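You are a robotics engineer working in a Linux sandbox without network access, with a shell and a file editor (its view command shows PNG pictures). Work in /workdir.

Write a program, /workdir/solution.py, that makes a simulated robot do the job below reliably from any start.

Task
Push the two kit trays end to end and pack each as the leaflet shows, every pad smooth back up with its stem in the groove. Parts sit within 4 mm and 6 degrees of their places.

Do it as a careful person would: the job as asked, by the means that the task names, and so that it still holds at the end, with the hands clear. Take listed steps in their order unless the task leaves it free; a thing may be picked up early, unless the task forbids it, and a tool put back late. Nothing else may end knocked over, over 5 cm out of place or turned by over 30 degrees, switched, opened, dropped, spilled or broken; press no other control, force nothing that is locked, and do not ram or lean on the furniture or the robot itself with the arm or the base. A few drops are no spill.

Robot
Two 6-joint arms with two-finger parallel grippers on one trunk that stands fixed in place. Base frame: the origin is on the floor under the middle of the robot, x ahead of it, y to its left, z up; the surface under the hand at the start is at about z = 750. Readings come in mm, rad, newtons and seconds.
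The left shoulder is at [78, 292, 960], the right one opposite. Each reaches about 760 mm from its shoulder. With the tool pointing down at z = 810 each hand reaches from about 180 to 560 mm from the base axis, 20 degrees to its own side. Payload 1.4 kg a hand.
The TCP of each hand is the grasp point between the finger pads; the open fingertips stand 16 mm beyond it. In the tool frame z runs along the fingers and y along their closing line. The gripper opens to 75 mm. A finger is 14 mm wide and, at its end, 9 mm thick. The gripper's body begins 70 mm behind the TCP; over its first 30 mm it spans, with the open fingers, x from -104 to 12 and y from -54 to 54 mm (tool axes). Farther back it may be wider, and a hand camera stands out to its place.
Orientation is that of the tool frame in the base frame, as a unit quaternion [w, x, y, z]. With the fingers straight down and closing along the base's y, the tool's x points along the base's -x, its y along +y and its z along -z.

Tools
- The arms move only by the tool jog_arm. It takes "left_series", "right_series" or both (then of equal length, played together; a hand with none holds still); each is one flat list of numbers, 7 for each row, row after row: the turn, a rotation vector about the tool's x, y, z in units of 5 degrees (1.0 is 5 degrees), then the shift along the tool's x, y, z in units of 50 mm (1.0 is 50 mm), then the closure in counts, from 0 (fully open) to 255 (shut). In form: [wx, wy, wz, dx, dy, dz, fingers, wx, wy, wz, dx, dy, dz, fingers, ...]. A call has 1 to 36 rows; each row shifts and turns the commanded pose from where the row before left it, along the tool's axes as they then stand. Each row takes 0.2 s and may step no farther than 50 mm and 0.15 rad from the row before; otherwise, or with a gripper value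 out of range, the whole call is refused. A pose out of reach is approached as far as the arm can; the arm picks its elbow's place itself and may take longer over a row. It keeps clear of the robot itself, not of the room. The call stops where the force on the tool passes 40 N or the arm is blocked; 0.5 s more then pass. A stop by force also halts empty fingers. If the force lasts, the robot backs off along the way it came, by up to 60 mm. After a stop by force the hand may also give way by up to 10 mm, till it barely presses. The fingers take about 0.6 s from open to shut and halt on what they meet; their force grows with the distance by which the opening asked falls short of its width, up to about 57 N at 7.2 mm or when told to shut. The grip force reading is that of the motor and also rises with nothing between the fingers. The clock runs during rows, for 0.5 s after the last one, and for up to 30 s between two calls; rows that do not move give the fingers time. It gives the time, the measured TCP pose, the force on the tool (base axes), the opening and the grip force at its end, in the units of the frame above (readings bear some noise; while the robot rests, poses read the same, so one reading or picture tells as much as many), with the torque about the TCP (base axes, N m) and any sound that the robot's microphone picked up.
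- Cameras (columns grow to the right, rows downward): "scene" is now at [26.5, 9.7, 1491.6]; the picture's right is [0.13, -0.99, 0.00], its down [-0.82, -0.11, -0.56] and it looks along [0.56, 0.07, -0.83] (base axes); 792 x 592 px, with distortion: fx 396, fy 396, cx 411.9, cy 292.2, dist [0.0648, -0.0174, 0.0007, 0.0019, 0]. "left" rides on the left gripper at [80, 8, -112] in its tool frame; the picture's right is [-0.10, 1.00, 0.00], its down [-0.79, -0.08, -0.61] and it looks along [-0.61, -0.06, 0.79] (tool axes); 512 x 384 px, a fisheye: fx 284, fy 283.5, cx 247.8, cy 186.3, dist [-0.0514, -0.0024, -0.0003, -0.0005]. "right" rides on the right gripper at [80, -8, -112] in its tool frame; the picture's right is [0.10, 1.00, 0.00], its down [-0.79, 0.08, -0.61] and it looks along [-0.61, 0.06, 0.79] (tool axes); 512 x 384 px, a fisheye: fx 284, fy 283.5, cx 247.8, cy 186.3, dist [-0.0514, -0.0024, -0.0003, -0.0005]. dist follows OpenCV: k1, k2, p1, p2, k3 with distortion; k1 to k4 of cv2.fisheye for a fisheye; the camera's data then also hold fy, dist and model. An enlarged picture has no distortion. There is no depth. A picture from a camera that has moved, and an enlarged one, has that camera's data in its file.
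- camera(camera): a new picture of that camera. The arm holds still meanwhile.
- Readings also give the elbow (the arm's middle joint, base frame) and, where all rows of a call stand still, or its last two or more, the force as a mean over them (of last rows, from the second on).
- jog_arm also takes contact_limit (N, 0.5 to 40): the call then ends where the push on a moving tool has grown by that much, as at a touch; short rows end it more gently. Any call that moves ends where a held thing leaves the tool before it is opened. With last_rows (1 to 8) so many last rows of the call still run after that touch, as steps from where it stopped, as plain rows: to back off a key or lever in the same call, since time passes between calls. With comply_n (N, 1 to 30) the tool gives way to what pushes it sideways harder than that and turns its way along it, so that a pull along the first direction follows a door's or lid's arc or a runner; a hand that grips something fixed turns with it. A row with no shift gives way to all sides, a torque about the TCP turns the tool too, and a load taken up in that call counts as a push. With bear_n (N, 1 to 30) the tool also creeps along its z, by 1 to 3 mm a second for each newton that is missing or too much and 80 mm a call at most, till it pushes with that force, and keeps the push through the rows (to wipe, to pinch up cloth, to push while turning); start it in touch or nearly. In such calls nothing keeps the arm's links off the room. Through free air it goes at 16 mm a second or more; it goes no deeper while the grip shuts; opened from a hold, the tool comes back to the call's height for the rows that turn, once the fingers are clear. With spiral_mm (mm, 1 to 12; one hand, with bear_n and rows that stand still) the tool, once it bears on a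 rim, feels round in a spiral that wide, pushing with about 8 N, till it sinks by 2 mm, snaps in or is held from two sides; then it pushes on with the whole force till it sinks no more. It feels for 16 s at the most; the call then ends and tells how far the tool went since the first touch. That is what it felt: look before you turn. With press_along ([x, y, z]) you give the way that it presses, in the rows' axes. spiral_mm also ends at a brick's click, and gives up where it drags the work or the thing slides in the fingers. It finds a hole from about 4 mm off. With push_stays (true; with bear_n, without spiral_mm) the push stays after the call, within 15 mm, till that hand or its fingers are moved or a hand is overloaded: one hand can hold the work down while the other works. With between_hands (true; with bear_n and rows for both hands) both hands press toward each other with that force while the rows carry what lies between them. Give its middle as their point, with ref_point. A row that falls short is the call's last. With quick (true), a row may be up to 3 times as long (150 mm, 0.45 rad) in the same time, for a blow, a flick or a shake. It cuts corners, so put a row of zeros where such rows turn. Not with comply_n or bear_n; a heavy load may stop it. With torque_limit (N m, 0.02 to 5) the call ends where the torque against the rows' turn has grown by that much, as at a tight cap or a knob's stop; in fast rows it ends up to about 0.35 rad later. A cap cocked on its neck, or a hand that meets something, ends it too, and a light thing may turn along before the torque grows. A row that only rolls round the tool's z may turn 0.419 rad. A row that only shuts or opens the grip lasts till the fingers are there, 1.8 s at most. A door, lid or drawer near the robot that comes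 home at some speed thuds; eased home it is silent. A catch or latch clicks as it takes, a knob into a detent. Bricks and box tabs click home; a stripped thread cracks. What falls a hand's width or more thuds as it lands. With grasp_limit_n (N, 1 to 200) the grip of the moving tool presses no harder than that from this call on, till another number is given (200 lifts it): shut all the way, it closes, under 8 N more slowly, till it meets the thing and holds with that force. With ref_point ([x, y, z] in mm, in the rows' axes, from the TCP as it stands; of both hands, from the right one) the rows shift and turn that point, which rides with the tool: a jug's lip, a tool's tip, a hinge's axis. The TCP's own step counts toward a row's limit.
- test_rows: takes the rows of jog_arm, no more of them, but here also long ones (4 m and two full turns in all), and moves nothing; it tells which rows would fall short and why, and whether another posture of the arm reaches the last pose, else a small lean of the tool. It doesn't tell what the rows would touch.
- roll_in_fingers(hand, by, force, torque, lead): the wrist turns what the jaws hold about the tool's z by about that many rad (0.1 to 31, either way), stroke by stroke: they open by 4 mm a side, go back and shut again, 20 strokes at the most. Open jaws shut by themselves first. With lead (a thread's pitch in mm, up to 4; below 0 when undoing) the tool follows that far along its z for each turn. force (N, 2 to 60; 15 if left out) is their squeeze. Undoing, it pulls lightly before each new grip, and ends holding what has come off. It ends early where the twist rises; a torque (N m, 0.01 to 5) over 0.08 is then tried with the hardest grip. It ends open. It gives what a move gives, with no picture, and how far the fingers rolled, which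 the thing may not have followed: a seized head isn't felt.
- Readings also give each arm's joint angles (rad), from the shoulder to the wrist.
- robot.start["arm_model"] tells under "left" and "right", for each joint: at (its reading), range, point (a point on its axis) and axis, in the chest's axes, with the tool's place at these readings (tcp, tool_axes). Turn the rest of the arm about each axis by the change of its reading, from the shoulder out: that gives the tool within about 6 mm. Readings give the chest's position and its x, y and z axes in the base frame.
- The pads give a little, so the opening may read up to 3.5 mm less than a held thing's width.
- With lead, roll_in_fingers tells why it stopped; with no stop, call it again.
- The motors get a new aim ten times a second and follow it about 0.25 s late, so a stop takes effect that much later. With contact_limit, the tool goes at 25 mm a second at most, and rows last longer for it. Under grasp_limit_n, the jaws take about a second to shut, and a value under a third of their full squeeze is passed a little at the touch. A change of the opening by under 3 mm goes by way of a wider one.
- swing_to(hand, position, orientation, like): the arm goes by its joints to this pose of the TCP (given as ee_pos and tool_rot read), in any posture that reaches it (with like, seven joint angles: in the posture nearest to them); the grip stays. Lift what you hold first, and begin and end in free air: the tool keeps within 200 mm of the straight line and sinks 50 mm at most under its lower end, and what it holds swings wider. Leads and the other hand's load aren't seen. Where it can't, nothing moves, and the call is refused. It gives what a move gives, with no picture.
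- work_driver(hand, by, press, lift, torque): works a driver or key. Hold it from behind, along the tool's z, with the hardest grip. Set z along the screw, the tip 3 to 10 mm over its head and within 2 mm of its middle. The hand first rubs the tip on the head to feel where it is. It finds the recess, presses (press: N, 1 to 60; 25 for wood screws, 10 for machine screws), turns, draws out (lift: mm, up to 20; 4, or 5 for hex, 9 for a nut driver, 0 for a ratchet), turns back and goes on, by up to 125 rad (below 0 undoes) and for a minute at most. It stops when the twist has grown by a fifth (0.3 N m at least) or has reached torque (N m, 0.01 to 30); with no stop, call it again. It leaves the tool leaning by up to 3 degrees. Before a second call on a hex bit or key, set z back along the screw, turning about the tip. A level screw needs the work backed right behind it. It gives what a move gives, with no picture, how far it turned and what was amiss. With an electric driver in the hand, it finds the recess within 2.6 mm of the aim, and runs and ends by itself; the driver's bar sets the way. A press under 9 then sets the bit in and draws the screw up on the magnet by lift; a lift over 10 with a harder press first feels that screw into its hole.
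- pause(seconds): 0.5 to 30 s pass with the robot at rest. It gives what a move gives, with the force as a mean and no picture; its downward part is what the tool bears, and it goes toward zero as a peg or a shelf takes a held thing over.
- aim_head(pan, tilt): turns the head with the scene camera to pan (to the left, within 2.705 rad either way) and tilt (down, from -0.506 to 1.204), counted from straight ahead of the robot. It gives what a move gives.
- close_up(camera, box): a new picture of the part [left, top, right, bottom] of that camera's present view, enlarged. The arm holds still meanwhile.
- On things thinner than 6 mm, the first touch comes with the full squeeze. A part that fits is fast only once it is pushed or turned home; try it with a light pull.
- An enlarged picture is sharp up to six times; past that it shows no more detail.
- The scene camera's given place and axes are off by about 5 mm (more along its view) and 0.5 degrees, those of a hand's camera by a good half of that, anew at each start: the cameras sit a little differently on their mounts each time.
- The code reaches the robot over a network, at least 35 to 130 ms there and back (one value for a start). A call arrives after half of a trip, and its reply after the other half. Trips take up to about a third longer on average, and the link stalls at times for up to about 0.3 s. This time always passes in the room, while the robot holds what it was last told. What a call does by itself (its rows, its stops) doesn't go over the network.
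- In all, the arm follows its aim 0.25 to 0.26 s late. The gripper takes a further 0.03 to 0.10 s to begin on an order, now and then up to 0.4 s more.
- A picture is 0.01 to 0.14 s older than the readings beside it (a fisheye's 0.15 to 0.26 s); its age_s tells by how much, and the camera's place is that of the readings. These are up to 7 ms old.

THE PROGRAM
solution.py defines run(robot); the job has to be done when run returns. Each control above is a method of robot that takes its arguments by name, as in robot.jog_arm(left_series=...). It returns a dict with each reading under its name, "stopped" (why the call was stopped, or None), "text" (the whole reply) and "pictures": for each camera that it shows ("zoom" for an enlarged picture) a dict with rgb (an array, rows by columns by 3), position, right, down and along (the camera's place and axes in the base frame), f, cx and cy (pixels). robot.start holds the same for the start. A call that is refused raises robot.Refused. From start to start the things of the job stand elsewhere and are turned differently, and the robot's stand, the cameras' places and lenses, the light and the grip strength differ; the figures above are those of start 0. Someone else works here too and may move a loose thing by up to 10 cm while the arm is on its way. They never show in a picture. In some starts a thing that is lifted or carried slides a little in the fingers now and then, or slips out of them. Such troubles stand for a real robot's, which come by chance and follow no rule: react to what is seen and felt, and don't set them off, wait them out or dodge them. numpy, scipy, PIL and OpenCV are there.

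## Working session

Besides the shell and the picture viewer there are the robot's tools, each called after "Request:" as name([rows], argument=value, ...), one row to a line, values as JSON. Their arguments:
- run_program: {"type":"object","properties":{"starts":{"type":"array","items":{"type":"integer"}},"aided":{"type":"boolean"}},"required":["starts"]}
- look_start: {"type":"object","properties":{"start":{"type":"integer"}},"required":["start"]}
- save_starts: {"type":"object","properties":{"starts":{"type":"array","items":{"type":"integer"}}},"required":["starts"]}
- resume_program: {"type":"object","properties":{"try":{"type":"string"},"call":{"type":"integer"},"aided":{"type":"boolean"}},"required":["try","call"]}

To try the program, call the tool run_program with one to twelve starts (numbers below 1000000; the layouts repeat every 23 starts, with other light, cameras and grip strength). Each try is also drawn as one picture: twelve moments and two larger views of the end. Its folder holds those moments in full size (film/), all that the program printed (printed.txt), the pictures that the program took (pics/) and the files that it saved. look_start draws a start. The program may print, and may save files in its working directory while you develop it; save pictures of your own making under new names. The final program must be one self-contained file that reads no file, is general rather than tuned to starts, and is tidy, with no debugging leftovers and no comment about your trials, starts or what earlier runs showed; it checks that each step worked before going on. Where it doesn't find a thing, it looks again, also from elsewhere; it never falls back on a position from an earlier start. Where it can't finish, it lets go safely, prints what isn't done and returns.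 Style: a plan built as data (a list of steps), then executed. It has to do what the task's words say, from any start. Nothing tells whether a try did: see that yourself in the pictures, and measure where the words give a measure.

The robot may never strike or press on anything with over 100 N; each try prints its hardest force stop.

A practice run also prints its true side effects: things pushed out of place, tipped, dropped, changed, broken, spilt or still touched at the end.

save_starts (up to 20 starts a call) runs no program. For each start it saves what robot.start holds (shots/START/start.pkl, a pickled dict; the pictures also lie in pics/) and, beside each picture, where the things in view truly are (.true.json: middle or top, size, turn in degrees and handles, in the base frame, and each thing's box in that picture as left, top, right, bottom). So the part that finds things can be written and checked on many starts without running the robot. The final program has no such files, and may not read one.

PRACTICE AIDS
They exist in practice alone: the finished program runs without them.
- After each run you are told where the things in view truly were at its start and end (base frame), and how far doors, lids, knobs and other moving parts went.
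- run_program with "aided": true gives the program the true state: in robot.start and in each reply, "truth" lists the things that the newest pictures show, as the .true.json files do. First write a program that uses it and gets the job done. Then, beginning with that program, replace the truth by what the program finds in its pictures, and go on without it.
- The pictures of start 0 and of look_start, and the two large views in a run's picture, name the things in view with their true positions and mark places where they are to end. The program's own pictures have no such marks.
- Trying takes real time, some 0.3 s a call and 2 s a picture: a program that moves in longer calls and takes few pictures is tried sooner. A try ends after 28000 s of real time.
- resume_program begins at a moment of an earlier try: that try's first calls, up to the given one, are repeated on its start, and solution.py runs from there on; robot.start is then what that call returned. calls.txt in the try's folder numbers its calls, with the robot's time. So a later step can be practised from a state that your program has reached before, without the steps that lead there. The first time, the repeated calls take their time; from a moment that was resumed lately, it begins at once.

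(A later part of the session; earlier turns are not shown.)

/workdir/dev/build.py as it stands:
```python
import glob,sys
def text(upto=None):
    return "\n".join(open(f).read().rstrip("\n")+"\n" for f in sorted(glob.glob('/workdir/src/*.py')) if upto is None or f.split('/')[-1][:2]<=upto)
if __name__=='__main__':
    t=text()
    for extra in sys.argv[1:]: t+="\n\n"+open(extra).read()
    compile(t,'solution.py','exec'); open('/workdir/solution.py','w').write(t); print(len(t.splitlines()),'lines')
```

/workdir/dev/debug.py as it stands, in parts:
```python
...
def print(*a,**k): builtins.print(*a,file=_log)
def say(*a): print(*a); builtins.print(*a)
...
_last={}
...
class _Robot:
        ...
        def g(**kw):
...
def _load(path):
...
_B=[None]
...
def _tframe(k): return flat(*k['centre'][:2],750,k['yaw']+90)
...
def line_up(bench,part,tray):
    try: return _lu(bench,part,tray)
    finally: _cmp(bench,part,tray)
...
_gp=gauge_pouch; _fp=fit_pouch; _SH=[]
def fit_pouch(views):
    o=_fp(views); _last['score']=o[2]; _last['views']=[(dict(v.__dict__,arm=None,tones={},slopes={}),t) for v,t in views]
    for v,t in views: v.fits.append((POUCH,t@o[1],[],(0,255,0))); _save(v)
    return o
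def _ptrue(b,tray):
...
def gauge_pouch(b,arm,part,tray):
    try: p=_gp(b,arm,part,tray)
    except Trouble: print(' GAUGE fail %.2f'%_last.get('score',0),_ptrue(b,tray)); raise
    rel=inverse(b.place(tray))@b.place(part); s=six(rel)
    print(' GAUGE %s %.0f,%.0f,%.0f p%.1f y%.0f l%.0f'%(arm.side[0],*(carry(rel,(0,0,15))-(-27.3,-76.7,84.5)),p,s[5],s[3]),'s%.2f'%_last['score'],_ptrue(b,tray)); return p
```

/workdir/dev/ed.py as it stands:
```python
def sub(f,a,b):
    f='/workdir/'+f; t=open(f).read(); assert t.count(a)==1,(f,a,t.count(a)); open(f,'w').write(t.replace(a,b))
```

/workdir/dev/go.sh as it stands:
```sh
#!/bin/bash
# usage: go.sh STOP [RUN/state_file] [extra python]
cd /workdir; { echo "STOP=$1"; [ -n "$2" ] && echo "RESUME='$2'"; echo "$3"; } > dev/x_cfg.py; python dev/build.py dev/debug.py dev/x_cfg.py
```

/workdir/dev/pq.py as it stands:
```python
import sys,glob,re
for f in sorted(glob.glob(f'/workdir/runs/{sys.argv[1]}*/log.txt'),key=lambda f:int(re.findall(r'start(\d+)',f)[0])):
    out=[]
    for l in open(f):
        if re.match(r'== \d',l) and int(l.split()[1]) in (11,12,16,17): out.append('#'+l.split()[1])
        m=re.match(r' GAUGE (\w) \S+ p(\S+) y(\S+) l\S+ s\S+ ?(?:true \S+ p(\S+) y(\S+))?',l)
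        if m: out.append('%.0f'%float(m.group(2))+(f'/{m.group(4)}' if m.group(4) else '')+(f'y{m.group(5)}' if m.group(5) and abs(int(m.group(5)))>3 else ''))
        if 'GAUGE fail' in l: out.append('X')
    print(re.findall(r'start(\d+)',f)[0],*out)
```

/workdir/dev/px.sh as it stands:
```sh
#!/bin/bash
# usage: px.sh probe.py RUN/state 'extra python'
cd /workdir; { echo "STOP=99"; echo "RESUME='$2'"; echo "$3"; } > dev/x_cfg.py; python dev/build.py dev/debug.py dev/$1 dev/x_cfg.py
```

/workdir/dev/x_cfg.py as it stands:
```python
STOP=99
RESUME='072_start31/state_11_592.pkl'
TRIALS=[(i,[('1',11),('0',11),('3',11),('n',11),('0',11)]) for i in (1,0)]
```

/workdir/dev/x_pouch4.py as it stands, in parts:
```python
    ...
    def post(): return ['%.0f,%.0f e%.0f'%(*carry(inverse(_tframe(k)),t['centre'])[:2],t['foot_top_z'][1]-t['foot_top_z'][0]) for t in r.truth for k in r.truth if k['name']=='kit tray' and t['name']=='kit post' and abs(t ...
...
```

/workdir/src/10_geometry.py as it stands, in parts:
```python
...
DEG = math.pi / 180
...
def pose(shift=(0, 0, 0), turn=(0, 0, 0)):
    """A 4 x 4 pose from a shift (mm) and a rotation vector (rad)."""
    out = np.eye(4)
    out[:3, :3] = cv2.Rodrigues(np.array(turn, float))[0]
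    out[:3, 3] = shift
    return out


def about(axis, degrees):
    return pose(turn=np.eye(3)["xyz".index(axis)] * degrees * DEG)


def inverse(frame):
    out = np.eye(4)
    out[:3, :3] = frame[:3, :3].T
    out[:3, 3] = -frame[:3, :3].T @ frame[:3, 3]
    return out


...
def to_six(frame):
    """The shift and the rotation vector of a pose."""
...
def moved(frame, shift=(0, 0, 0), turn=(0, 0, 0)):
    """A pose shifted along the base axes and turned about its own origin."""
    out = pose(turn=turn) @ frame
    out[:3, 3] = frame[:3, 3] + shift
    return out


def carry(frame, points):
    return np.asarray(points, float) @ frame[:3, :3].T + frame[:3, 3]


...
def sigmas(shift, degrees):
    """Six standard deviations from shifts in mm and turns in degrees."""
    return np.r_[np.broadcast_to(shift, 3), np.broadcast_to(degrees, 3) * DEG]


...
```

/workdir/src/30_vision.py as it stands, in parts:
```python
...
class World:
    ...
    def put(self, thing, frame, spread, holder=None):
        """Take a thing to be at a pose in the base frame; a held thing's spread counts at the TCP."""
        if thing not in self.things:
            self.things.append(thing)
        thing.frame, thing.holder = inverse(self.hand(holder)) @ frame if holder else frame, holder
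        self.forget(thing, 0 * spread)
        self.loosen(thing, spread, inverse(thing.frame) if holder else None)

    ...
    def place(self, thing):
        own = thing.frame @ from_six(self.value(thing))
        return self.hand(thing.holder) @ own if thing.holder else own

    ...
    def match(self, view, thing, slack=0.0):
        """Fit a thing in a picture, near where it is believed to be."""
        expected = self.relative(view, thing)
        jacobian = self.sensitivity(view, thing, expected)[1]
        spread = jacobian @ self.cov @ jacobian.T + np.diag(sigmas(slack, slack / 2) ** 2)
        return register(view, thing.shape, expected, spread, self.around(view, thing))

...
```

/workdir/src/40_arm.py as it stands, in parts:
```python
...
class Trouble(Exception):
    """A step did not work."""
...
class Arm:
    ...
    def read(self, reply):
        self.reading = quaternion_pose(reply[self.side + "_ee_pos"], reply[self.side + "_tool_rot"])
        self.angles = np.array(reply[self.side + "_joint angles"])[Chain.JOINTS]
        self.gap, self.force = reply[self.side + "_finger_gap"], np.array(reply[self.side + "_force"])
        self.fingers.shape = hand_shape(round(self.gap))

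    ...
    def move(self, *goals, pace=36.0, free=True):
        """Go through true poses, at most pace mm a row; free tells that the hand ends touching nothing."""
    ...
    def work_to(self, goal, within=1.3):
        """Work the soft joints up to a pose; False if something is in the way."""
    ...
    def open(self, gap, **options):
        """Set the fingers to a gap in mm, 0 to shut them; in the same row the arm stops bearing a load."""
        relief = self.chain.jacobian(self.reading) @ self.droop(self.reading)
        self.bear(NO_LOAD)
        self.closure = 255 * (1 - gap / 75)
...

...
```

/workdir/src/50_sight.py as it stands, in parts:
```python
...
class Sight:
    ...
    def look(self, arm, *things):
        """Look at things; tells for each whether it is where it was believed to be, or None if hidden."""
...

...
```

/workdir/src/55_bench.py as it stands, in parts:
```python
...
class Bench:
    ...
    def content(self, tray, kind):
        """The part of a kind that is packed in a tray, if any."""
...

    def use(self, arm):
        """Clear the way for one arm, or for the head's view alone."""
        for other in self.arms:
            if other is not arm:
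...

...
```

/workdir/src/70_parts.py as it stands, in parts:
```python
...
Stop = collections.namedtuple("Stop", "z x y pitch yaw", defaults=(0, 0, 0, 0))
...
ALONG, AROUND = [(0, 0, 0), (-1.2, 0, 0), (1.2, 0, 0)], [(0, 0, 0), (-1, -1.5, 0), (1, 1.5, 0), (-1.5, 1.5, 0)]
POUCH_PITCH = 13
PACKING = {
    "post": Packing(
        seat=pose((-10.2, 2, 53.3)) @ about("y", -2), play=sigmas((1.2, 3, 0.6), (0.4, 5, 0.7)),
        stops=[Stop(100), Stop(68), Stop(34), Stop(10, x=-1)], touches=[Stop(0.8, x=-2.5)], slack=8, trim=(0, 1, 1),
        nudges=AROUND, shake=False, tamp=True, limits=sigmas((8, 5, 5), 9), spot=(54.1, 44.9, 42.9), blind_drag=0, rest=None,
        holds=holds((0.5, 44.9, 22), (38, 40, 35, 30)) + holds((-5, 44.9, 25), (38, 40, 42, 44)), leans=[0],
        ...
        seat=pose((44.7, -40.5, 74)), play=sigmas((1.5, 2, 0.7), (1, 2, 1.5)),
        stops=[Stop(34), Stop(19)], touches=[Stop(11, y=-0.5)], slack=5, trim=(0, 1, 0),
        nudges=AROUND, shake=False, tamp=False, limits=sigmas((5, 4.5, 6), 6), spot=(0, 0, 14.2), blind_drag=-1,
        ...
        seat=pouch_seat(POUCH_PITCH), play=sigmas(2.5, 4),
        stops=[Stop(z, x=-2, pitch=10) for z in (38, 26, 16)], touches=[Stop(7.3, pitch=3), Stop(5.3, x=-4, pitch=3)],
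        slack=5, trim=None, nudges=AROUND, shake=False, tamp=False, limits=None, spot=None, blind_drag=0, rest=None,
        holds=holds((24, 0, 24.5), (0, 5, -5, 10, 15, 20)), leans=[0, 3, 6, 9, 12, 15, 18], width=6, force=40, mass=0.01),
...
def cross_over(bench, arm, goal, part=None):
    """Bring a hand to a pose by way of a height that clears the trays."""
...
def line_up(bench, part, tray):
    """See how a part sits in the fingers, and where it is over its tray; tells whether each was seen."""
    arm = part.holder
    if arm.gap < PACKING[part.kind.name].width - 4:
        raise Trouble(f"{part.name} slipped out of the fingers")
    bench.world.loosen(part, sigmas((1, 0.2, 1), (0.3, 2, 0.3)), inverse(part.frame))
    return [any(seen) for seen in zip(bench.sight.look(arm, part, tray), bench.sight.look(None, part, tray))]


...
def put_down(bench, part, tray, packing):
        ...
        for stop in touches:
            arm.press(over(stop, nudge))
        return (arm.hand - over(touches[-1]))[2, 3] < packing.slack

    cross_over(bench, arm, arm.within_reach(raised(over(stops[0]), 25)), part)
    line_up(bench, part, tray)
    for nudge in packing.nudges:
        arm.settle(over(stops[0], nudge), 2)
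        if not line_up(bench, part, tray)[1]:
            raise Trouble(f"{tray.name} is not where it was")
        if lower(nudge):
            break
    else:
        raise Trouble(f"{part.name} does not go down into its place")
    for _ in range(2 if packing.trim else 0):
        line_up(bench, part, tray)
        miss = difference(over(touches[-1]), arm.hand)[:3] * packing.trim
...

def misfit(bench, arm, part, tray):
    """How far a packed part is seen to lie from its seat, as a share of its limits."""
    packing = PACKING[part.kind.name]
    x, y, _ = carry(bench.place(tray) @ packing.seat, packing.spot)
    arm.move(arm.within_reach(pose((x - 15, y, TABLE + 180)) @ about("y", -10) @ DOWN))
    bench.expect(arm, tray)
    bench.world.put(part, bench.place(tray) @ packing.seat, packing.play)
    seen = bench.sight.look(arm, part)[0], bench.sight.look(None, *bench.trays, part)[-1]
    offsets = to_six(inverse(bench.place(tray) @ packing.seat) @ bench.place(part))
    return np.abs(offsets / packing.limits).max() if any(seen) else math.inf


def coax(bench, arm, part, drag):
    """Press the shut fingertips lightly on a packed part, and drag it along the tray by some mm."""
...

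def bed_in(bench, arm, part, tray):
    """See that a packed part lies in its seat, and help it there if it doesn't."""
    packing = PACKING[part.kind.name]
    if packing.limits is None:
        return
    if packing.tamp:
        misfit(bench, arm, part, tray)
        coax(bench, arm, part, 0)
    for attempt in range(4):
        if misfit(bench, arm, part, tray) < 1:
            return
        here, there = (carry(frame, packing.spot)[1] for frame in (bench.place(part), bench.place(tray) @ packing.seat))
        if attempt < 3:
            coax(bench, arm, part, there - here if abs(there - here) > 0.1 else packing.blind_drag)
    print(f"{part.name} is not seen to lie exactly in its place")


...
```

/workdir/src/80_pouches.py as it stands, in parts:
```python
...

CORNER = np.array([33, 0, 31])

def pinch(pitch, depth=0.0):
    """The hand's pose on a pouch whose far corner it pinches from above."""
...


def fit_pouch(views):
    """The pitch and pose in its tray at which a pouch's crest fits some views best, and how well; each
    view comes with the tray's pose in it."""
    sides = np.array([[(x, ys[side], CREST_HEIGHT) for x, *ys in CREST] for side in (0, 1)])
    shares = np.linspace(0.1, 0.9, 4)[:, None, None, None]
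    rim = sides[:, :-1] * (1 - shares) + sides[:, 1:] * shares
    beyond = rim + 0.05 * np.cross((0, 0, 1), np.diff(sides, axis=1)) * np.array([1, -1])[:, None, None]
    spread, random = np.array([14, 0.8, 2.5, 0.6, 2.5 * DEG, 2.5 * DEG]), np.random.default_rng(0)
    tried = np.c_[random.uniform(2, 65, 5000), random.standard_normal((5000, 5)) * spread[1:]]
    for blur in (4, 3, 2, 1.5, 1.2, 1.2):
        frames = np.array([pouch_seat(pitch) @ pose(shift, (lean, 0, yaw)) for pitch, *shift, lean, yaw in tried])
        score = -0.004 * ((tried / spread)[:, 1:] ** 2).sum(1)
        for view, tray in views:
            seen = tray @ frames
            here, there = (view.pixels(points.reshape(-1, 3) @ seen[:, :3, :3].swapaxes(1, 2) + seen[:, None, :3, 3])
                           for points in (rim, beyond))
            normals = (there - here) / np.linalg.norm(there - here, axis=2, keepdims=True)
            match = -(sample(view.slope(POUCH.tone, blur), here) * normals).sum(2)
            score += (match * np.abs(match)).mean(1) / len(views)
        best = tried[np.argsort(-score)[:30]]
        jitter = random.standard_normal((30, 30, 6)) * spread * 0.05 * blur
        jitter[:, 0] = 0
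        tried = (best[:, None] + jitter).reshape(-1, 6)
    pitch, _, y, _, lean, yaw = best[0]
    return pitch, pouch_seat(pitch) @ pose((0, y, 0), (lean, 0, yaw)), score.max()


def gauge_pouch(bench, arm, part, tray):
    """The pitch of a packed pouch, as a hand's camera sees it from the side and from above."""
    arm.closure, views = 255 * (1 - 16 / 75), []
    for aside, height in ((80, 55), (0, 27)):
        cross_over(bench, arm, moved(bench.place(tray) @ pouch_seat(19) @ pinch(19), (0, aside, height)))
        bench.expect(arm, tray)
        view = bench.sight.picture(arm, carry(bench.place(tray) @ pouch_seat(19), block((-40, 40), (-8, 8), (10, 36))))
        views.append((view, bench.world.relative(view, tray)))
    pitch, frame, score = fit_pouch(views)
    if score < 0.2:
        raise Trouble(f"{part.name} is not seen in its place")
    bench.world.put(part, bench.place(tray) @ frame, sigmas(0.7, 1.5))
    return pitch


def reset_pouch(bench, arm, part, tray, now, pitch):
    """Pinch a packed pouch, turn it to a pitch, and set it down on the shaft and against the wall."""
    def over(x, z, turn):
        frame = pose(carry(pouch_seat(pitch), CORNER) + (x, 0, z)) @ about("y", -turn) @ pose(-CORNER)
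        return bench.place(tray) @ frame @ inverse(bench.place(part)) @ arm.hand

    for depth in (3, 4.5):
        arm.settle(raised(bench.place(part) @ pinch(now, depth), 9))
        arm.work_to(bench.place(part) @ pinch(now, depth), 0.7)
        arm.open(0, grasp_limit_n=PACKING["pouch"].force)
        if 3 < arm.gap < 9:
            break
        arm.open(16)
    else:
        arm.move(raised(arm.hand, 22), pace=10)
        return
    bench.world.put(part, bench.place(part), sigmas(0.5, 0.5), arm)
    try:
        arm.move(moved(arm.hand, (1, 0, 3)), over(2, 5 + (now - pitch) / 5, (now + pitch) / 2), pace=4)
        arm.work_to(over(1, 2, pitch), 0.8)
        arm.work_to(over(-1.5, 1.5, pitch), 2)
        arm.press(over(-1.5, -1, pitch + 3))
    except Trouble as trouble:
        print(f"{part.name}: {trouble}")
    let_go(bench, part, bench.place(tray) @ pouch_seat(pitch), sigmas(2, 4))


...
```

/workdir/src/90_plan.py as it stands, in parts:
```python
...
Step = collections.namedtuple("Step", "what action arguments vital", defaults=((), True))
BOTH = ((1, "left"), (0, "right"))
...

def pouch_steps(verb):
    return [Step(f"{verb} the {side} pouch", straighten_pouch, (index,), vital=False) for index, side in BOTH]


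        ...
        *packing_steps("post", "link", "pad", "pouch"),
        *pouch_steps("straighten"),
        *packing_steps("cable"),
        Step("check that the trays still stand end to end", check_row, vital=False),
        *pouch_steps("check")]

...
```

```bash
cd /workdir; python - <<'EOF'
import glob,re,collections,numpy as np
D=collections.defaultdict(list)
for f in sorted(glob.glob('runs/072*/log.txt')):
    held=False; hand=None
    for l in open(f):
        if 'lifted gap' in l: held=True
        if 'release at' in l or l.startswith('=='): held=False
        m=re.match(r'  v\d+ (\w) (post|link|pad|pouch|cable) \d: (\w+) (\S+) L(\d+) d=(\[.*\])',l)
        if m and held:
            if m.group(1)!='s': hand=m.group(3); D[m.group(2),'h',m.group(3),''].append(eval(m.group(6)))
            else: D[m.group(2),'s',m.group(3),hand].append(eval(m.group(6)))
for k in sorted(D,key=str):
    a=np.array(D[k]); print(k,len(a),np.round(np.sqrt((a**2).mean(0)),1) if k[2]=='True' else '', np.round(np.abs(a).max(0),1) if k[2]=='True' else '')
EOF
python dev/rel.py 072 link | cut -c1-170 | grep "^32\|^25"; awk '/== 5 /,/== 7 /' runs/072_start32/log.txt | grep -v "tray [12]:" | grep "belief\|MISFIT\|release\|before\|after\|press" | cut -c1-140 | head -24; cat src/50_sight.py | sed -n 1,60p
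```

```text
('cable', 'h', 'False', '') 5  
('cable', 'h', 'True', '') 84 [0.7 0.2 0.7 0.2 1.4 0.3] [2.2 1.1 2.1 0.4 4.1 1. ]
('cable', 's', 'None', 'False') 2  
('cable', 's', 'None', 'True') 53  
('cable', 's', 'True', 'False') 3 [0.6 0.2 0.2 0.1 0.5 0.2] [0.9 0.3 0.3 0.2 0.8 0.3]
('cable', 's', 'True', 'True') 47 [1.5 0.6 0.8 0.5 0.7 0.1] [7.2 3.1 3.7 2.  3.8 0.8]
('cable', 's', 'True', None) 2 [0.1 0.  0.  0.2 0.2 0.1] [0.1 0.  0.  0.2 0.2 0.1]
('link', 'h', 'False', '') 3  
('link', 'h', 'True', '') 99 [0.1 0.8 0.6 1.  0.2 0.2] [0.4 3.2 1.8 4.  0.6 0.7]
('link', 's', 'False', 'False') 3  
('link', 's', 'False', 'True') 11  
('link', 's', 'None', 'True') 2  
('link', 's', 'True', 'True') 86 [0.4 0.7 0.6 0.4 0.4 0.2] [1.3 2.5 1.8 1.9 1.2 0.8]
('link', 's', 'True', None) 2 [0.  0.1 0.  0.1 0.  0. ] [0.  0.1 0.  0.1 0.  0. ]
('pad', 'h', 'True', '') 48 [0.7 0.4 1.4 0.2 1.2 0.4] [1.9 1.4 8.3 0.5 6.9 1.2]
('pad', 's', 'None', 'True') 34  
('pad', 's', 'True', 'True') 14 [0.4 0.3 0.1 0.2 0.1 0.2] [1.2 0.5 0.3 0.6 0.4 0.6]
('pad', 's', 'True', None) 2 [0.1 0.  0.2 0.1 0.1 0. ] [0.1 0.  0.2 0.1 0.1 0. ]
('post', 'h', 'None', '') 14  
('post', 'h', 'True', '') 76 [1.2 0.3 0.7 0.2 0.6 0.2] [3.7 2.1 2.6 0.5 2.3 0.6]
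('post', 's', 'None', 'True') 2  
('post', 's', 'True', 'None') 14 [2.  1.1 0.5 0.4 1.6 0.3] [4.3 3.  1.2 0.9 3.5 0.5]
('post', 's', 'True', 'True') 72 [2.4 0.7 0.2 0.2 0.2 0.2] [9.8 2.5 0.7 0.7 1.3 0.6]
('post', 's', 'True', None) 1 [0.2 0.1 0.2 0.  0.2 0. ] [0.2 0.1 0.2 0.  0.2 0. ]
('pouch', 'h', 'False', '') 3  
('pouch', 'h', 'True', '') 92 [0.4 0.4 0.4 0.1 0.3 0.2] [1.7 1.9 1.7 0.7 1.3 0.6]
('pouch', 's', 'False', 'False') 1  
('pouch', 's', 'None', 'True') 70  
('pouch', 's', 'True', 'False') 2 [0.7 0.8 0.8 0.2 0.5 0.4] [0.7 1.1 0.8 0.3 0.7 0.5]
('pouch', 's', 'True', 'True') 30 [0.9 0.3 0.9 0.2 0.8 0.1] [2.7 0.8 2.3 0.4 2.3 0.4]
('pouch', 's', 'True', None) 2 [0.  0.1 0.  0.3 0.  0. ] [0.  0.1 0.  0.3 0.  0. ]
25 #5r true -1,-1,13 e19 y0 err -0.1,1.3,-1.8 rot 0.2,0.4,0.2 > 0,-1,0 e16 hand 0,0,0 > 0,-1,0 e16 y0 seen 0,0,-1,0,-1,0
25 #6r true -1,-2,12 e19 y0 err -0.0,0.8,-0.3 rot -0.4,-0.0,0.3 > -2,-2,0 e17 hand 1,2,1 > -2,-2,0 e16 y0 seen 0,-2,0,1,-1,0
32 #5r true 1,0,14 e17 y0 err 0.5,0.3,1.2 rot 2.9,-0.3,0.1 > 0,0,0 e16 hand -1,2,1 > 0,0,0 e16 y0 seen 2,0,0,0,0,1
32 #6r true 1,-5,15 e32 y0 err -1.1,3.6,1.6 rot -1.1,0.7,0.1 > 0,-6,0 e17 hand 2,1,0 > 0,-4,0 e16 y-2 seen 4,-4,1,0,1,0
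    belief link true [ 48.5 -44.7 140. ] belief err [ 0.3  1.1 -0.9] yaw -91.0 tilt 0 z [131. 148.]
    belief link true [ 45.5 -43.6 113. ] belief err [-0.1  0.8  0.3] yaw -90.0 tilt 1 z [104. 121.]
    belief link true [ 46.6 -41.7 118. ] belief err [-0.5  0.  -0.2] yaw -91.0 tilt 2 z [107. 128.]
  press r x3 [0.8, 1.7, 8.6, 0.9, -0.5, -0.0] F [-5.7 -4.5  4.7]
    belief link true [ 48.6 -41.7 114. ] belief err [-0.3  0.9  0.2] yaw -91.0 tilt 2 z [105. 124.]
    belief link true [ 45.5 -42.6 115. ] belief err [-0.6  0.8  0.5] yaw -91.0 tilt 3 z [104. 126.]
  press r x3 [-0.1, 1.4, 3.5, 0.3, -0.3, 0.1] F [-5.4 -4.6  1.3]
    belief link true [ 44.7 -38.6  96. ] belief err [-0.   0.1  0.1] yaw -91.0 tilt 1 z [ 87. 104.]
  press r x3 [-0.0, 0.4, 1.3, 0.1, 0.2, 0.2] F [-5.2 -3.3 -0.5]
    belief link true [ 45.6 -40.6  96. ] belief err [0.5 0.3 1.2] yaw -90.0 tilt 1 z [ 87. 104.]
  release at [1.4, 0.6, 15.2, 2.9, -0.3, 0.1] F [-5.2 -3.3 -0.5]
    before link true [ 45.6 -40.6  96. ] belief err [0.5 0.3 1.2] yaw -90.0 tilt 1 z [ 87. 104.]
    after link true [ 44.6 -40.6  82. ] belief err [0.1 0.1 0. ] yaw -90.0 tilt 0 z [74. 90.]
 MISFIT link 0.43 [2.2, 0.5, 0.0, 0.4, 0.0, 1.0] true -0,-0,0 e16 y0
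    packed link true [ 44.6 -40.6  82. ] belief err [2.2 0.5 0. ] yaw -90.0 tilt 0 z [74. 90.]
    belief link true [ 46.5 -43.6 143. ] belief err [-0.3  0.7 -0.2] yaw -91.0 tilt 1 z [135. 152.]
    belief link true [ 46.5 -42.7 115. ] belief err [-0.1  0.2  0.5] yaw -91.0 tilt 0 z [107. 124.]
  press r x3 [2.8, 1.1, 7.6, 0.5, -1.2, -0.0] F [-1.   1.1 13.9]
    belief link true [ 43.5 -42.5 115. ] belief err [-0.2  1.8 -0.2] yaw -90.0 tilt 7 z [ 99. 130.]
  press r x3 [0.0, 1.1, 2.3, 0.0, -0.2, 0.1] F [ 1.1 -0.7  7. ]
    belief link true [ 46.4 -45.6  96. ] belief err [-0.3  2.2  0.9] yaw -90.0 tilt 8 z [ 80. 112.]
  press r x3 [-1.5, -0.6, 1.1, -0.1, 0.3, -0.1] F [1.2 0.1 3.8]
    belief link true [ 45.4 -45.6  97. ] belief err [0.7 2.1 0.7] yaw -90.0 tilt 8 z [ 81. 112.]
  press r x3 [-1.7, -0.7, 0.9, -0.2, 0.5, 0.1] F [-2.4 -1.1  2.6]

# ---------------------------------------------------------------- finding things

Kind = collections.namedtuple("Kind", "name shape heights spread region headings")
ANY_WAY = np.arange(-90, 90, 5)
KINDS = {kind.name: kind for kind in (
    Kind("tray", TRAY, [TABLE], sigmas((20, 20, 0.3), (0.1, 0.1, 4)), ((260, 560), (-400, 320)), ANY_WAY),
    Kind("post", POST, [800.5], sigmas((20, 20, 1), (0.5, 3, 3)), ((480, 660), (-320, 280)), np.arange(-9, 10, 3)),
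    Kind("pad", PAD, [784], sigmas((20, 20, 0.5), (0.4, 0.4, 4)), ((280, 640), (180, 560)), np.arange(-45, 46, 5)),
    Kind("link", LINK, [756], sigmas((20, 20, 0.4), (0.5, 1, 4)), ((240, 660), (-620, -260)), ANY_WAY),
    Kind("cable", CABLE, [756], sigmas((20, 20, 0.5), (2, 1, 4)), ((240, 660), (-620, -260)), np.arange(0, 360, 5)),
    Kind("pouch", POUCH, [756], sigmas((20, 20, 0.5), (3, 1, 4)), ((440, 680), (-620, -260)), np.arange(-108, -71, 3)))}


def fallen(kind, point):
    """How a part may lie that slipped out of the fingers over a point: on the table, a board or the trays."""
    heights = [800.5, 795] if kind.name == "post" else [TABLE + 3, TABLE + 30, TABLE + 102]
    headings = np.arange(-30, 31, 4) if kind.name == "post" else np.union1d(kind.headings, ANY_WAY)
    return Kind(kind.name, kind.shape, heights, sigmas((20, 20, 5), 4), point[:2, None] + (-150, 150), headings)


class Sight:
    """Takes pictures and keeps the world's beliefs up to date."""

    def __init__(self, robot, world, arms):
        self.robot, self.world = robot, world
        self.lenses = {arm: View(robot.start["pictures"][arm.side], arm) for arm in arms}
        self.lenses[None] = View(robot.start["pictures"]["scene"])

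    def turn_head(self, pan):
        self.robot.aim_head(pan=pan, tilt=1.0)
        self.lenses[None] = View(self.robot.camera(camera="scene")["pictures"]["scene"])

    def picture(self, arm, points):
        """A picture of these points from an arm's camera, or from the head's; None if they are out of view."""
        lens, camera = self.lenses[arm], arm.side if arm else "scene"
        seen = carry(inverse(self.world.eye(lens)), points)
        pixels = lens.pixels(seen[seen[:, 2] > 10])
        if not len(pixels):
            return None
        pad = max(12.0, (lens.size[0] / 6 - np.ptp(pixels, axis=0).max()) / 2)
        low, high = np.maximum(pixels.min(0) - pad, 0), np.minimum(pixels.max(0) + pad, lens.size - 1)
        if (high - low).min() < 20:
            return None
        if (high - low).max() > (0.4 if arm else 0.8) * lens.size[0]:
            view = View(self.robot.camera(camera=camera)["pictures"][camera], arm)
        else:
            box = [int(edge) for edge in (*low, *high)]
            view = View(self.robot.close_up(camera=camera, box=box)["pictures"]["zoom"], arm)
        if arm:
            arm.reading = view.given @ inverse(arm.mount)
        return view

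    def look(self, arm, *things):
        """Look at things; tells for each whether it is where it was believed to be, or None if hidden."""
        view = self.picture(arm, np.vstack([carry(self.world.place(thing), thing.shape.points) for thing in things]))
        return [view and self.world.observe(view, thing) for thing in things]

    def candidates(self, kind, arm, count):
        """Poses, best first, at which something of a kind is seen."""
```

```bash
cd /workdir; python - <<'EOF'
import glob,re,numpy as np
R=[]
for f in sorted(glob.glob('runs/0[67]*/log.txt')):
    step=None; last=None; fresh=False
    for l in open(f):
        if l.startswith('== '): step=l.split()[1]
        if step not in('5','6'): continue
        m=re.match(r' pick link \d (\w).* grip \[(.*?)\]',l)
        if m: g=eval(m.group(2))
        m=re.match(r'    belief link true \[(.*?)\] belief err \[(.*?)\] yaw (\S+) tilt (\S+)',l)
        if m: last=[float(x) for x in m.group(1).split()]; err=[float(x) for x in m.group(2).split()]; fresh=108<last[2]<122 and last[0]>30
        m=re.match(r'  press (\w) x\d (\[.*?\])',l)
        if m and fresh:
            v=eval(m.group(2)); fresh=False
            R.append((v[2],44.7+v[0]-err[0],-41+v[1]-err[1],f.split('/')[1],step,m.group(1),np.round(g[3:]).tolist()))
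print(len(R))
for r in sorted(R,key=lambda r:-r[0])[:12]: print('%.1f X%.1f Y%.1f'%r[:3],*r[3:])
a=np.array([r[:3] for r in R if r[0]<4]); print(a.mean(0),a.std(0),a.min(0),a.max(0))
EOF
```

```text
56
11.0 X45.4 Y-39.5 063_start11 6 r [-12.0, -12.0, -89.0]
9.9 X46.6 Y-42.3 063_start19 6 r [12.0, -12.0, 89.0]
9.9 X45.2 Y-40.1 072_start25 6 r [-12.0, -12.0, -89.0]
9.8 X42.9 Y-40.3 072_start37 6 r [12.0, -12.0, 89.0]
8.9 X47.5 Y-40.6 063_start2 6 r [-12.0, -12.0, -89.0]
8.8 X46.7 Y-39.5 063_start7 6 r [-8.0, -8.0, -90.0]
8.7 X46.8 Y-40.4 063_start19 6 r [12.0, -12.0, 89.0]
8.6 X46.0 Y-39.3 072_start32 5 r [24.0, -24.0, 88.0]
7.6 X47.6 Y-40.1 072_start32 6 r [12.0, -12.0, 89.0]
4.0 X45.7 Y-38.4 072_start31 5 r [16.0, -16.0, 89.0]
3.5 X45.2 Y-40.4 072_start32 5 r [24.0, -24.0, 88.0]
3.2 X45.4 Y-39.5 072_start26 5 r [24.0, -24.0, 88.0]
[  0.70869565  45.19782609 -40.44130435] [1.3799537  0.71520418 1.07087451] [ -4.   43.9 -43.4] [  3.5  47.3 -38. ]
```

```bash
cd /workdir; cp -r src src_bak_3; grep -n "def keep_joined" -B1 -A32 src/60_trays.py; grep -h -B4 "MISFIT post" runs/072_start{24,34}/log.txt | grep "post" | cut -c1-110 | head -24
```

```text
180-
181:def keep_joined(bench, within=6):
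182-    """Push the trays together again if they have come apart."""
183-    if parting(bench) > within:
184-        bench.use(None)
185-        bench.locate(*bench.trays)
186-    if parting(bench) > within:
187-        join_trays(bench)
188-
189-
190-def check_row(bench):
191-    bench.use(None)
192-    bench.locate(*bench.trays)
193-    keep_joined(bench, 3.2)
  v69 l post 1: True 0.78 L405 d=[-1.9, -0.1, -0.4, 0.1, -0.1, 0.1]
  v70 s post 1: True 0.60/0.63 L528 d=[-1.4, -0.3, -0.6, -0.1, 0.9, -0.3]
 MISFIT post 0.41 [-3.2, -0.3, -1.0, -0.0, 0.9, -0.2] true -1,-0,0 e95 y0
  v72 l post 1: True 0.73 L408 d=[-1.2, -1.0, -0.0, -0.0, 0.2, 0.1]
  v73 s post 1: True 0.29/0.56 L531 d=[-1.7, 0.4, -0.6, -0.1, -1.2, -0.4]
 MISFIT post 0.35 [-2.8, -0.7, -0.6, -0.1, -1.1, -0.3] true -1,-0,0 e95 y0
  v85 r post 2: True 0.55/0.48 L411 d=[1.8, -6.5, -0.1, 0.1, -1.1, 0.5]
  v86 s post 2: True 0.47/0.55 L468 d=[0.1, 2.8, 0.1, 0.3, 0.8, 0.2]
 MISFIT post 0.76 [1.8, -3.8, 0.0, 0.3, -0.3, 0.7] true 2,1,0 e94 y0
  v88 r post 2: True 0.51/0.51 L414 d=[1.1, 3.4, 1.1, -0.5, -6.4, 0.5]
  v89 s post 2: True 0.55/0.56 L480 d=[0.1, -0.0, 0.1, 0.2, -0.5, -0.1]
 MISFIT post 0.76 [1.2, 3.3, 1.1, -0.3, -6.9, 0.4] true 2,1,0 e95 y0
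  v85 l post 1: True 0.62/0.58 L453 d=[-0.6, -1.2, -0.0, -0.1, -0.9, 0.5]
  v86 s post 1: True 0.55/0.65 L516 d=[-0.8, 1.7, 0.4, 0.2, -1.4, 0.0]
 MISFIT post 0.26 [-1.4, 0.4, 0.4, 0.1, -2.3, 0.5] true -0,-0,0 e95 y0
  v88 l post 1: True 0.60/0.65 L441 d=[-1.4, -1.6, 3.0, -0.7, 0.5, 0.0]
  v89 s post 1: True 0.51/0.66 L516 d=[-1.3, 1.8, 0.6, 0.4, -2.6, 0.1]
 MISFIT post 0.62 [-2.5, 0.2, 3.1, -0.3, -2.2, 0.1] true -0,-0,0 e95 y-1
  v99 r post 2: True 0.52/0.53 L417 d=[0.6, -6.5, -0.0, 0.4, -1.4, 0.0]
  v100 s post 2: False 0.44/0.46 L492 d=[-0.5, 0.7, -0.1, -0.4, -1.8, -0.1]
 MISFIT post 1.29 [0.6, -6.4, -0.0, 0.3, -1.4, -0.0] true 1,2,0 e95 y-1
  v102 r post 2: True 0.55/0.56 L405 d=[0.4, -6.3, 0.2, 0.2, -0.4, -0.1]
  v103 s post 2: False 0.47/0.45 L498 d=[-0.2, 0.1, -0.1, -0.1, -0.3, 0.0]
 MISFIT post 1.25 [0.4, -6.2, 0.2, 0.1, -0.4, -0.1] true 1,2,0 e95 y-1
```

```bash
cd /workdir/dev; python - <<'EOF'
from ed import sub
P='src/70_parts.py'
sub(P,'''play=sigmas((1.2, 3, 0.6), (0.4, 5, 0.7)),
        stops=[Stop(100), Stop(68), Stop(34), Stop(10, x=-1)], touches=[Stop(0.8, x=-2.5)], slack=8, trim=(0, 1, 1),
        nudges=AROUND, shake=False, tamp=True, limits=sigmas((8, 5, 5), 9),''','''play=sigmas((1.2, 1.2, 0.6), (0.4, 5, 0.7)),
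        stops=[Stop(100), Stop(68), Stop(34), Stop(10, x=-1)], touches=[Stop(2.8, x=-2)], slack=7, trim=(1, 1, 1),
        nudges=AROUND, shake=False, tamp=True, limits=sigmas((8, 9, 5), 9),''')
sub(P,"stops=[Stop(34), Stop(19)], touches=[Stop(11, y=-0.5)]","stops=[Stop(34), Stop(19, x=-0.6)], touches=[Stop(11, x=-0.6, y=-0.5)]")
sub(P,'''touches=[Stop(7.3, pitch=3), Stop(5.3, x=-4, pitch=3)],
        slack=5, trim=None, nudges=AROUND,''','''touches=[Stop(7.3, x=-1.5, pitch=3), Stop(5.3, x=-4, pitch=3)],
        slack=5, trim=None, nudges=[(0, 0, 0), (-4.5, -0.7, 0), (-9, 0, 0), (2.5, -1.5, 0), (0, 1.5, 0)],''')
sub(P,'''    return [any(seen) for seen in zip(bench.sight.look(arm, part, tray), bench.sight.look(None, part, tray))]''',
'''    tray_seen = bench.sight.look(arm, part, tray)[-1]
    return bench.sight.look(None, *[part] * (part.kind.name != "post"), tray)[-1] or tray_seen''')
sub(P,'''    """See how a part sits in the fingers, and where it is over its tray; tells whether each was seen."""''',
'''    """See how a part sits in the fingers, and where its tray is; the head sees too little of a held post."""''')
sub(P,"if not line_up(bench, part, tray)[1]:","if not line_up(bench, part, tray):")
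sub(P,'''coax(bench, arm, part, there - here if abs(there - here) > 0.1 else packing.blind_drag)''',
'''coax(bench, arm, part, there - here if abs(there - here) > 0.1 and not packing.tamp else packing.blind_drag)''')
s=open('../src/80_pouches.py').read()
a=s.index('CORNER = '); b=s.index('def fit_pouch')
s=s[:a]+'''CORNER = np.array([33, 0, 30])


'''+s[b:]
s=s.replace('''    arm.closure, views = 255 * (1 - 16 / 75), []
    for aside, height in ((80, 55), (0, 27)):
        cross_over(bench, arm, moved(bench.place(tray) @ pouch_seat(19) @ pinch(19), (0, aside, height)))''','''    arm.closure, views = 255 * (1 - 16 / 75), []
    for aside, height in ((80, 180), (0, 152)):
        cross_over(bench, arm, bench.place(tray) @ pose((-4.2, aside - 76.7, height)) @ about("y", -9.5) @ DOWN)''')
s=s.replace('''    return pitch


def reset_pouch''','''    return pitch, math.degrees(to_six(frame)[5])


def reset_pouch''')
a=s.index('def reset_pouch')
s=s[:a]+'''def press_pouch(bench, arm, part, tray, pitch, give):
    """Press a packed pouch's raised corner down to a pitch; give is the room (mm) it gets to tip back."""
    def fingertip(point, shift):
        return bench.place(tray) @ pose(point + shift) @ DOWN @ pose((0, 0, -16))

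    frame = inverse(bench.place(tray)) @ bench.place(part)
    start, end = carry(frame, CORNER), carry(pouch_seat(pitch), CORNER)
    end += (give, (frame[1, 3] - end[1]) / 2, 0)
    arm.closure = 255
    arm.move(fingertip(start, (0, 0, 10)))
    arm.work_to(fingertip(start, (0, 0, 4)), 0.7)
    arm.move(fingertip(start, (0, 0, 0.5)), fingertip(end, 0), pace=2, free=False)
    for _ in range(2):
        if abs((arm.hand - fingertip(end, 0))[2, 3]) > 0.5:
            arm.move(fingertip(end, 0), pace=2, free=False)
    arm.move(fingertip(end, (0, 0, 4)), fingertip(end, (0, 0, 12)), pace=3, free=False)


def straighten_pouch(bench, index, within):
    """Bring a packed pouch to the leaflet's slant, within some degrees."""
    arm, tray = bench.use(bench.arms[index]), bench.trays[index]
    part, lower, raises = bench.content(tray, "pouch"), 0, 0
    for attempt in range(7):
        pitch, yaw = gauge_pouch(bench, arm, part, tray)
        if math.hypot(pitch - POUCH_PITCH, yaw / 2) < within + attempt / 5:
            return
        if pitch > POUCH_PITCH - 1:
            aim = min(POUCH_PITCH - 1 - lower, pitch - 2)
            press_pouch(bench, arm, part, tray, aim, (pitch - aim) / 10)
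            lower = min(lower + 1.5, 4.5)
        else:
            press_pouch(bench, arm, part, tray, pitch - 3, 2 + (POUCH_PITCH - pitch) / 3 + raises)
            lower, raises = 0, raises + 1
    raise Trouble(f"{part.name} does not keep its slant")
'''
open('../src/80_pouches.py','w').write(s)
sub('src/90_plan.py','''def pouch_steps(verb):
    return [Step(f"{verb} the {side} pouch", straighten_pouch, (index,), vital=False) for index, side in BOTH]''','''def pouch_steps(verb, within):
    return [Step(f"{verb} the {side} pouch", straighten_pouch, (index, within), vital=False) for index, side in BOTH]''')
sub('src/90_plan.py','*pouch_steps("straighten"),','*pouch_steps("steady", 6),')
sub('src/90_plan.py','''        Step("check that the trays still stand end to end", check_row, vital=False),
        *pouch_steps("check")]''','''        *pouch_steps("steady", 6),
        Step("check that the trays still stand end to end", check_row, vital=False),
        *pouch_steps("straighten", 2.8)]''')
sub('dev/debug.py',"    try: p=_gp(b,arm,part,tray)\n","    try: o=_gp(b,arm,part,tray); p=o[0]\n")
sub('dev/debug.py',"'s%.2f'%_last['score'],_ptrue(b,tray)); return p","'s%.2f'%_last['score'],_ptrue(b,tray)); return o")
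sub('dev/pq.py',"in (11,12,16,17)","in (11,12,15,16,18,19)")
EOF
cd ..; python - <<'EOF'
import sys; sys.path.insert(0,'dev')
exec(open('src_bak_3/10_geometry.py').read())
DOWN=about('y',180)
def pouch_seat(pitch):
    sin, cos = math.sin(pitch * DEG), math.cos(pitch * DEG)
    x = 33 * cos + 30 * sin - 62.5
    return pose((x, -76.7, 53.3 + (19.1 + (x + 10) * sin) / cos)) @ about("y", -pitch)
p=pouch_seat(19)@pose((33,0,31)) @ about("y", 9.5) @ DOWN @ pose((1, 0, -16))
print(np.round(p,2)); print(np.round(about('y',-9.5)@DOWN,2))
EOF
sed -n 160,180p src/60_trays.py; cat dev/sum.py | cut -c1-240
```

```text
[[ -0.99   0.     0.17  -4.05]
 [  0.     1.     0.   -76.7 ]
 [ -0.17   0.    -0.99 125.2 ]
 [  0.     0.     0.     1.  ]]
[[-0.99  0.    0.17  0.  ]
 [ 0.    1.    0.    0.  ]
 [-0.17  0.   -0.99  0.  ]
 [ 0.    0.    0.    1.  ]]
    return flat(*other[:3, 3], heading(other)) @ pose((0, (PITCH + gap) * (2 * index - 1), 0))


def join_trays(bench):
    """Push one tray to its place in the row, then the other up to it."""
    bench.locate(*bench.trays)
    x, middle, _ = bench.row
    goals = [flat(x, middle + side * PITCH / 2, TABLE, 0) for side in (-1, 1)]
    first = 0 if bench.place(bench.trays[0])[1, 3] > goals[0][1, 3] else 1
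    second = bench.trays[1 - first]
    slide(bench, bench.trays[first], lambda: goals[first], 6)
    if np.abs(difference(beside(bench, second), bench.place(second))[:2]).max() > 15:
        slide(bench, second, lambda: beside(bench, second, 10), 5)
    slide(bench, second, lambda: beside(bench, second), 1.4)


def parting(bench):
    """How far the trays are from standing end to end, in mm."""
    return max(np.linalg.norm((beside(bench, tray) - bench.place(tray))[:2, 3]) for tray in bench.trays)


import sys,glob,re,numpy as np,collections,math
G={'post':(-2,2.3,55),'link':(44.7,-40.5,82),'pad':(3.7,-27.8,99),'pouch':(-27.3,-76.7,84.5),'cable':(16,88,77)}
def fmt(k,l):
    c=np.subtract([float(x) for x in re.search(r'\[([^\]]*)\]',l).group(1).split()],G[k]); y=(float(re.search(r'yaw (\S+)',l).group(1))+45)%90-45
    z=[float(x) for x in re.search(r'z \[([^\]]*)\]',l).group(1).split()]; e=z[1]-z[0]
    bad=np.linalg.norm(c)>3.5 or abs(y)>5 or {'post':e>99,'link':e>22,'pad':e>14,'pouch':not 39<e<49,'cable':not 27<e<39}[k]
    return (k[:3]+' %.0f,%.0f,%.0f y%.0f e%.0f'%(*c,y,e)).replace('-0,','0,').replace('-0 ','0 '),bad
full=len(sys.argv)>2
for f in sorted(glob.glob(f'/workdir/runs/{sys.argv[1]}*/log.txt'),key=lambda f:int(re.findall(r'start(\d+)',f)[0])):
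    L=open(f).read().splitlines(); out=[]; n=0
    for l in L:
        w=l.split()
        if len(w)>2 and w[0]=='TRUE':
            k=next(k for k in G if k in w[1:3]); s,b=fmt(k,l); n+=1
            if b or full: out.append(s)
    calls=[(int(l.split()[1]),int(l.split(' call ')[1].split()[0])) for l in L if re.match(r'== \d',l)]
    long=[f'{a[0]}:{b[1]-a[1]}' for a,b in zip(calls,calls[1:]) if b[1]-a[1]>85]
    T=collections.Counter(); st=0
    for l in L:
        if re.match(r'== \d',l): st=l.split()[1]
        m=re.match(r'(?:pack|str|check|push the|turn|find)[^:]*: (.*)',l)
        if m: T[f'{st} '+re.sub(r'the (left|right) (arm|hand) ','',m.group(1))[:48]]+=1
    print(re.findall(r'start(\d+)',f)[0],f'n{n}','|'.join(out),'long',*long); 
    if T: print('    ','; '.join(k+(f' x{v}' if v>1 else '') for k,v in T.items()))
```

```bash
cd /workdir; cat > dev/x_pouch5.py <<'EOF'
_gq=gauge_pouch; _H=[]
def gauge_pouch(b,arm,part,tray):
    o=_gq(b,arm,part,tray); s=_ptrue(b,tray).split(); _H.append('%.0f/'%o[0]+(s[2][1:]+(s[3] if s[3]!='y0' else '') if len(s)>2 else '?')); return o
def _run2(robot):
    r=_rb[0]=_Robot(robot); b=_B[0]=_load('/workdir/runs/'+RESUME)
    def post(): return ['%.0f,%.0f e%.0f'%(*carry(inverse(_tframe(k)),t['centre'])[:2],t['foot_top_z'][1]-t['foot_top_z'][0]) for t in r.truth for k in r.truth if k['name']=='kit tray' and t['name']=='kit post' and abs(t['centre'][1]-b.place(tray)[1,3])<40 and abs(k['centre'][1]-t['centre'][1])<40]
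    for index in (1,0):
        arm,tray=b.use(b.arms[index]),b.trays[index]; part=b.content(tray,'pouch')
        for n in range(3):
            try:
                if n: press_pouch(b,arm,part,tray,5,0)
                straighten_pouch(b,index,2.8)
            except Trouble as e: say(e)
            say(index,*_H,*post()); _H.clear()
    b.use(None)
EOF
dev/px.sh x_pouch5.py 072_start31/state_11_592.pkl ""
```

```text
2095 lines
```

Request:
resume_program(try="072_start31", call=592, aided=true)

```text
start 31: the program ran to its end; ended at 1225 s after 433 calls; force stops 0; side effects: none; picture: runs/076_start31/film.png
truly, at the start (base frame, mm): kit post middle [568.0, 49.0, 804.0], turned 0.0 degrees; kit link arm middle [327.0, -457.0, 764.0], turned -98.0 degrees; kit charging pad middle [401.0, 310.0, 788.0], turned -84.0 degrees; kit screw pouch middle [529.0, -492.0, 771.0], turned -100.0 degrees; kit cable bundle middle [423.0, -474.0, 764.0], turned -102.0 degrees; kit tray middle [416.0, -172.0, 801.0], turned -93.0 degrees; kit post middle [568.0, -196.0, 804.0], turned 0.0 degrees; kit link arm middle [374.0, -465.0, 764.0], turned -101.0 degrees; kit charging pad middle [545.0, 318.0, 788.0], turned -89.0 degrees; kit screw pouch middle [578.0, -501.0, 771.0], turned -100.0 degrees; kit cable bundle middle [478.0, -484.0, 764.0], turned -99.0 degrees; kit tray middle [350.0, 106.0, 801.0], turned 91.0 degrees; small parts board middle [445.0, -478.0, 759.0], turned -100.0 degrees; pad rest middle [474.0, 314.0, 767.0], turned -87.0 degrees; post rest middle [558.0, -75.0, 775.0], turned -90.0 degrees
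truly, at the end (base frame, mm): kit post middle [380.0, 115.0, 806.0], turned 178.0 degrees; kit link arm middle [422.0, -164.0, 832.0], turned -91.0 degrees; kit charging pad middle [387.0, 88.0, 850.0], turned -91.0 degrees; kit screw pouch middle [353.0, 40.0, 837.0], turned -2.0 degrees; kit cable bundle middle [423.0, -474.0, 764.0], turned -102.0 degrees; kit tray middle [379.0, -123.0, 801.0], turned -91.0 degrees; kit post middle [375.0, -121.0, 806.0], turned 179.0 degrees; kit link arm middle [426.0, 76.0, 832.0], turned -92.0 degrees; kit charging pad middle [383.0, -151.0, 850.0], turned -91.0 degrees; kit screw pouch middle [351.0, -202.0, 836.0], turned 0.0 degrees; kit cable bundle middle [478.0, -484.0, 764.0], turned -99.0 degrees; kit tray middle [383.0, 116.0, 801.0], turned -92.0 degrees; small parts board middle [445.0, -478.0, 759.0], turned -100.0 degrees; pad rest middle [474.0, 314.0, 767.0], turned -87.0 degrees
1 26/26y-4 12/11y-3 0,-1 e95
pouch 2 does not keep its slant
1 10/9 8/7 8/6y1 5/4 8/6 7/6y3 5/4y1 -4,-1 e104
1 6/4 6/4y1 7/4y1 6/5y1 18/17 10/10 -3,-1 e104
0 15/17 -1,2 e95
pouch 1 does not keep its slant
0 4/5 3/4y2 4/4y2 5/5y3 17/17 8/9y1 5/6y1 -4,2 e104
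0 4/4 3/4 3/4y1 7/8y2 7/7y3 14/15y1 -4,2 e104
```

```bash
cd /workdir/dev; python - <<'EOF'
from ed import sub
P='src/70_parts.py'
sub(P,'POUCH_PITCH = 13','POUCH_PITCH = 12')
sub(P,'''stops=[Stop(z, x=-2, pitch=10) for z in (38, 26, 16)], touches=[Stop(7.3, x=-1.5, pitch=3), Stop(5.3, x=-4, pitch=3)],''',
'''stops=[Stop(z, x=-1.7, pitch=9) for z in (38, 26, 16)], touches=[Stop(7.3, x=-1.2, pitch=2), Stop(5.3, x=-3.7, pitch=2)],''')
sub(P,'''def bed_in(''','''def tamp_post(bench, arm, tray):
    """A packed post can roll so that its eye stays in the air: press that down."""
    post, packing = bench.content(tray, "post"), PACKING["post"]
    bench.world.put(post, bench.place(tray) @ packing.seat, packing.play)
    coax(bench, arm, post, 0)


def bed_in(''')
sub(P,'''        misfit(bench, arm, part, tray)
        coax(bench, arm, part, 0)
''','''        tamp_post(bench, arm, tray)
''')
s=open('../src/80_pouches.py').read()
a=s.index('def straighten_pouch')
s=s[:a]+'''def straighten_pouch(bench, index, within):
    """Bring a packed pouch to the leaflet's slant, within some degrees."""
    arm, tray = bench.use(bench.arms[index]), bench.trays[index]
    part, lower, give, pressed = bench.content(tray, "pouch"), 0.5, 6, False
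    for attempt in range(9):
        pitch, yaw = gauge_pouch(bench, arm, part, tray)
        if pressed and pitch < POUCH_PITCH - 2:
            tamp_post(bench, arm, tray)
            pressed = False
        elif math.hypot(pitch - POUCH_PITCH, yaw / 2) < within + attempt / 6:
            return
        elif pitch > POUCH_PITCH - 2:
            aim = min(POUCH_PITCH - lower, pitch - 2)
            press_pouch(bench, arm, part, tray, aim, (pitch - aim) / 10)
            lower, pressed = min(lower + 1.2, 4), True
        else:
            press_pouch(bench, arm, part, tray, pitch - 3, give)
            lower, give, pressed = 0, give + 1, True
    raise Trouble(f"{part.name} does not keep its slant")
'''
open('../src/80_pouches.py','w').write(s)
sub('dev/sum.py',"pack|str|check","pack|ste|str|check")
EOF
cd ..; dev/go.sh 99 "" "RETRY=True"; cd dev; timeout 250 python mock.py 0 2>&1 | tail -4 | cut -c1-200
```

```text
2086 lines
0 calls 248 rows 1957 p p p p p p p post:l17/38 post:l6/40 
   FAIL pack a post into the right tray: the left arm can't reach there @pack:296>bed_in:240>tamp_post:231>coax:219>work_to:192
 link:r6/27 link:r37/12 pad:l32/30 pad:l15/30 pouch:r16/20 pouch:r15/20 skip skip cable:r17/15 cable:l17/35 cable:r6/20 skip skip skip skip
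```

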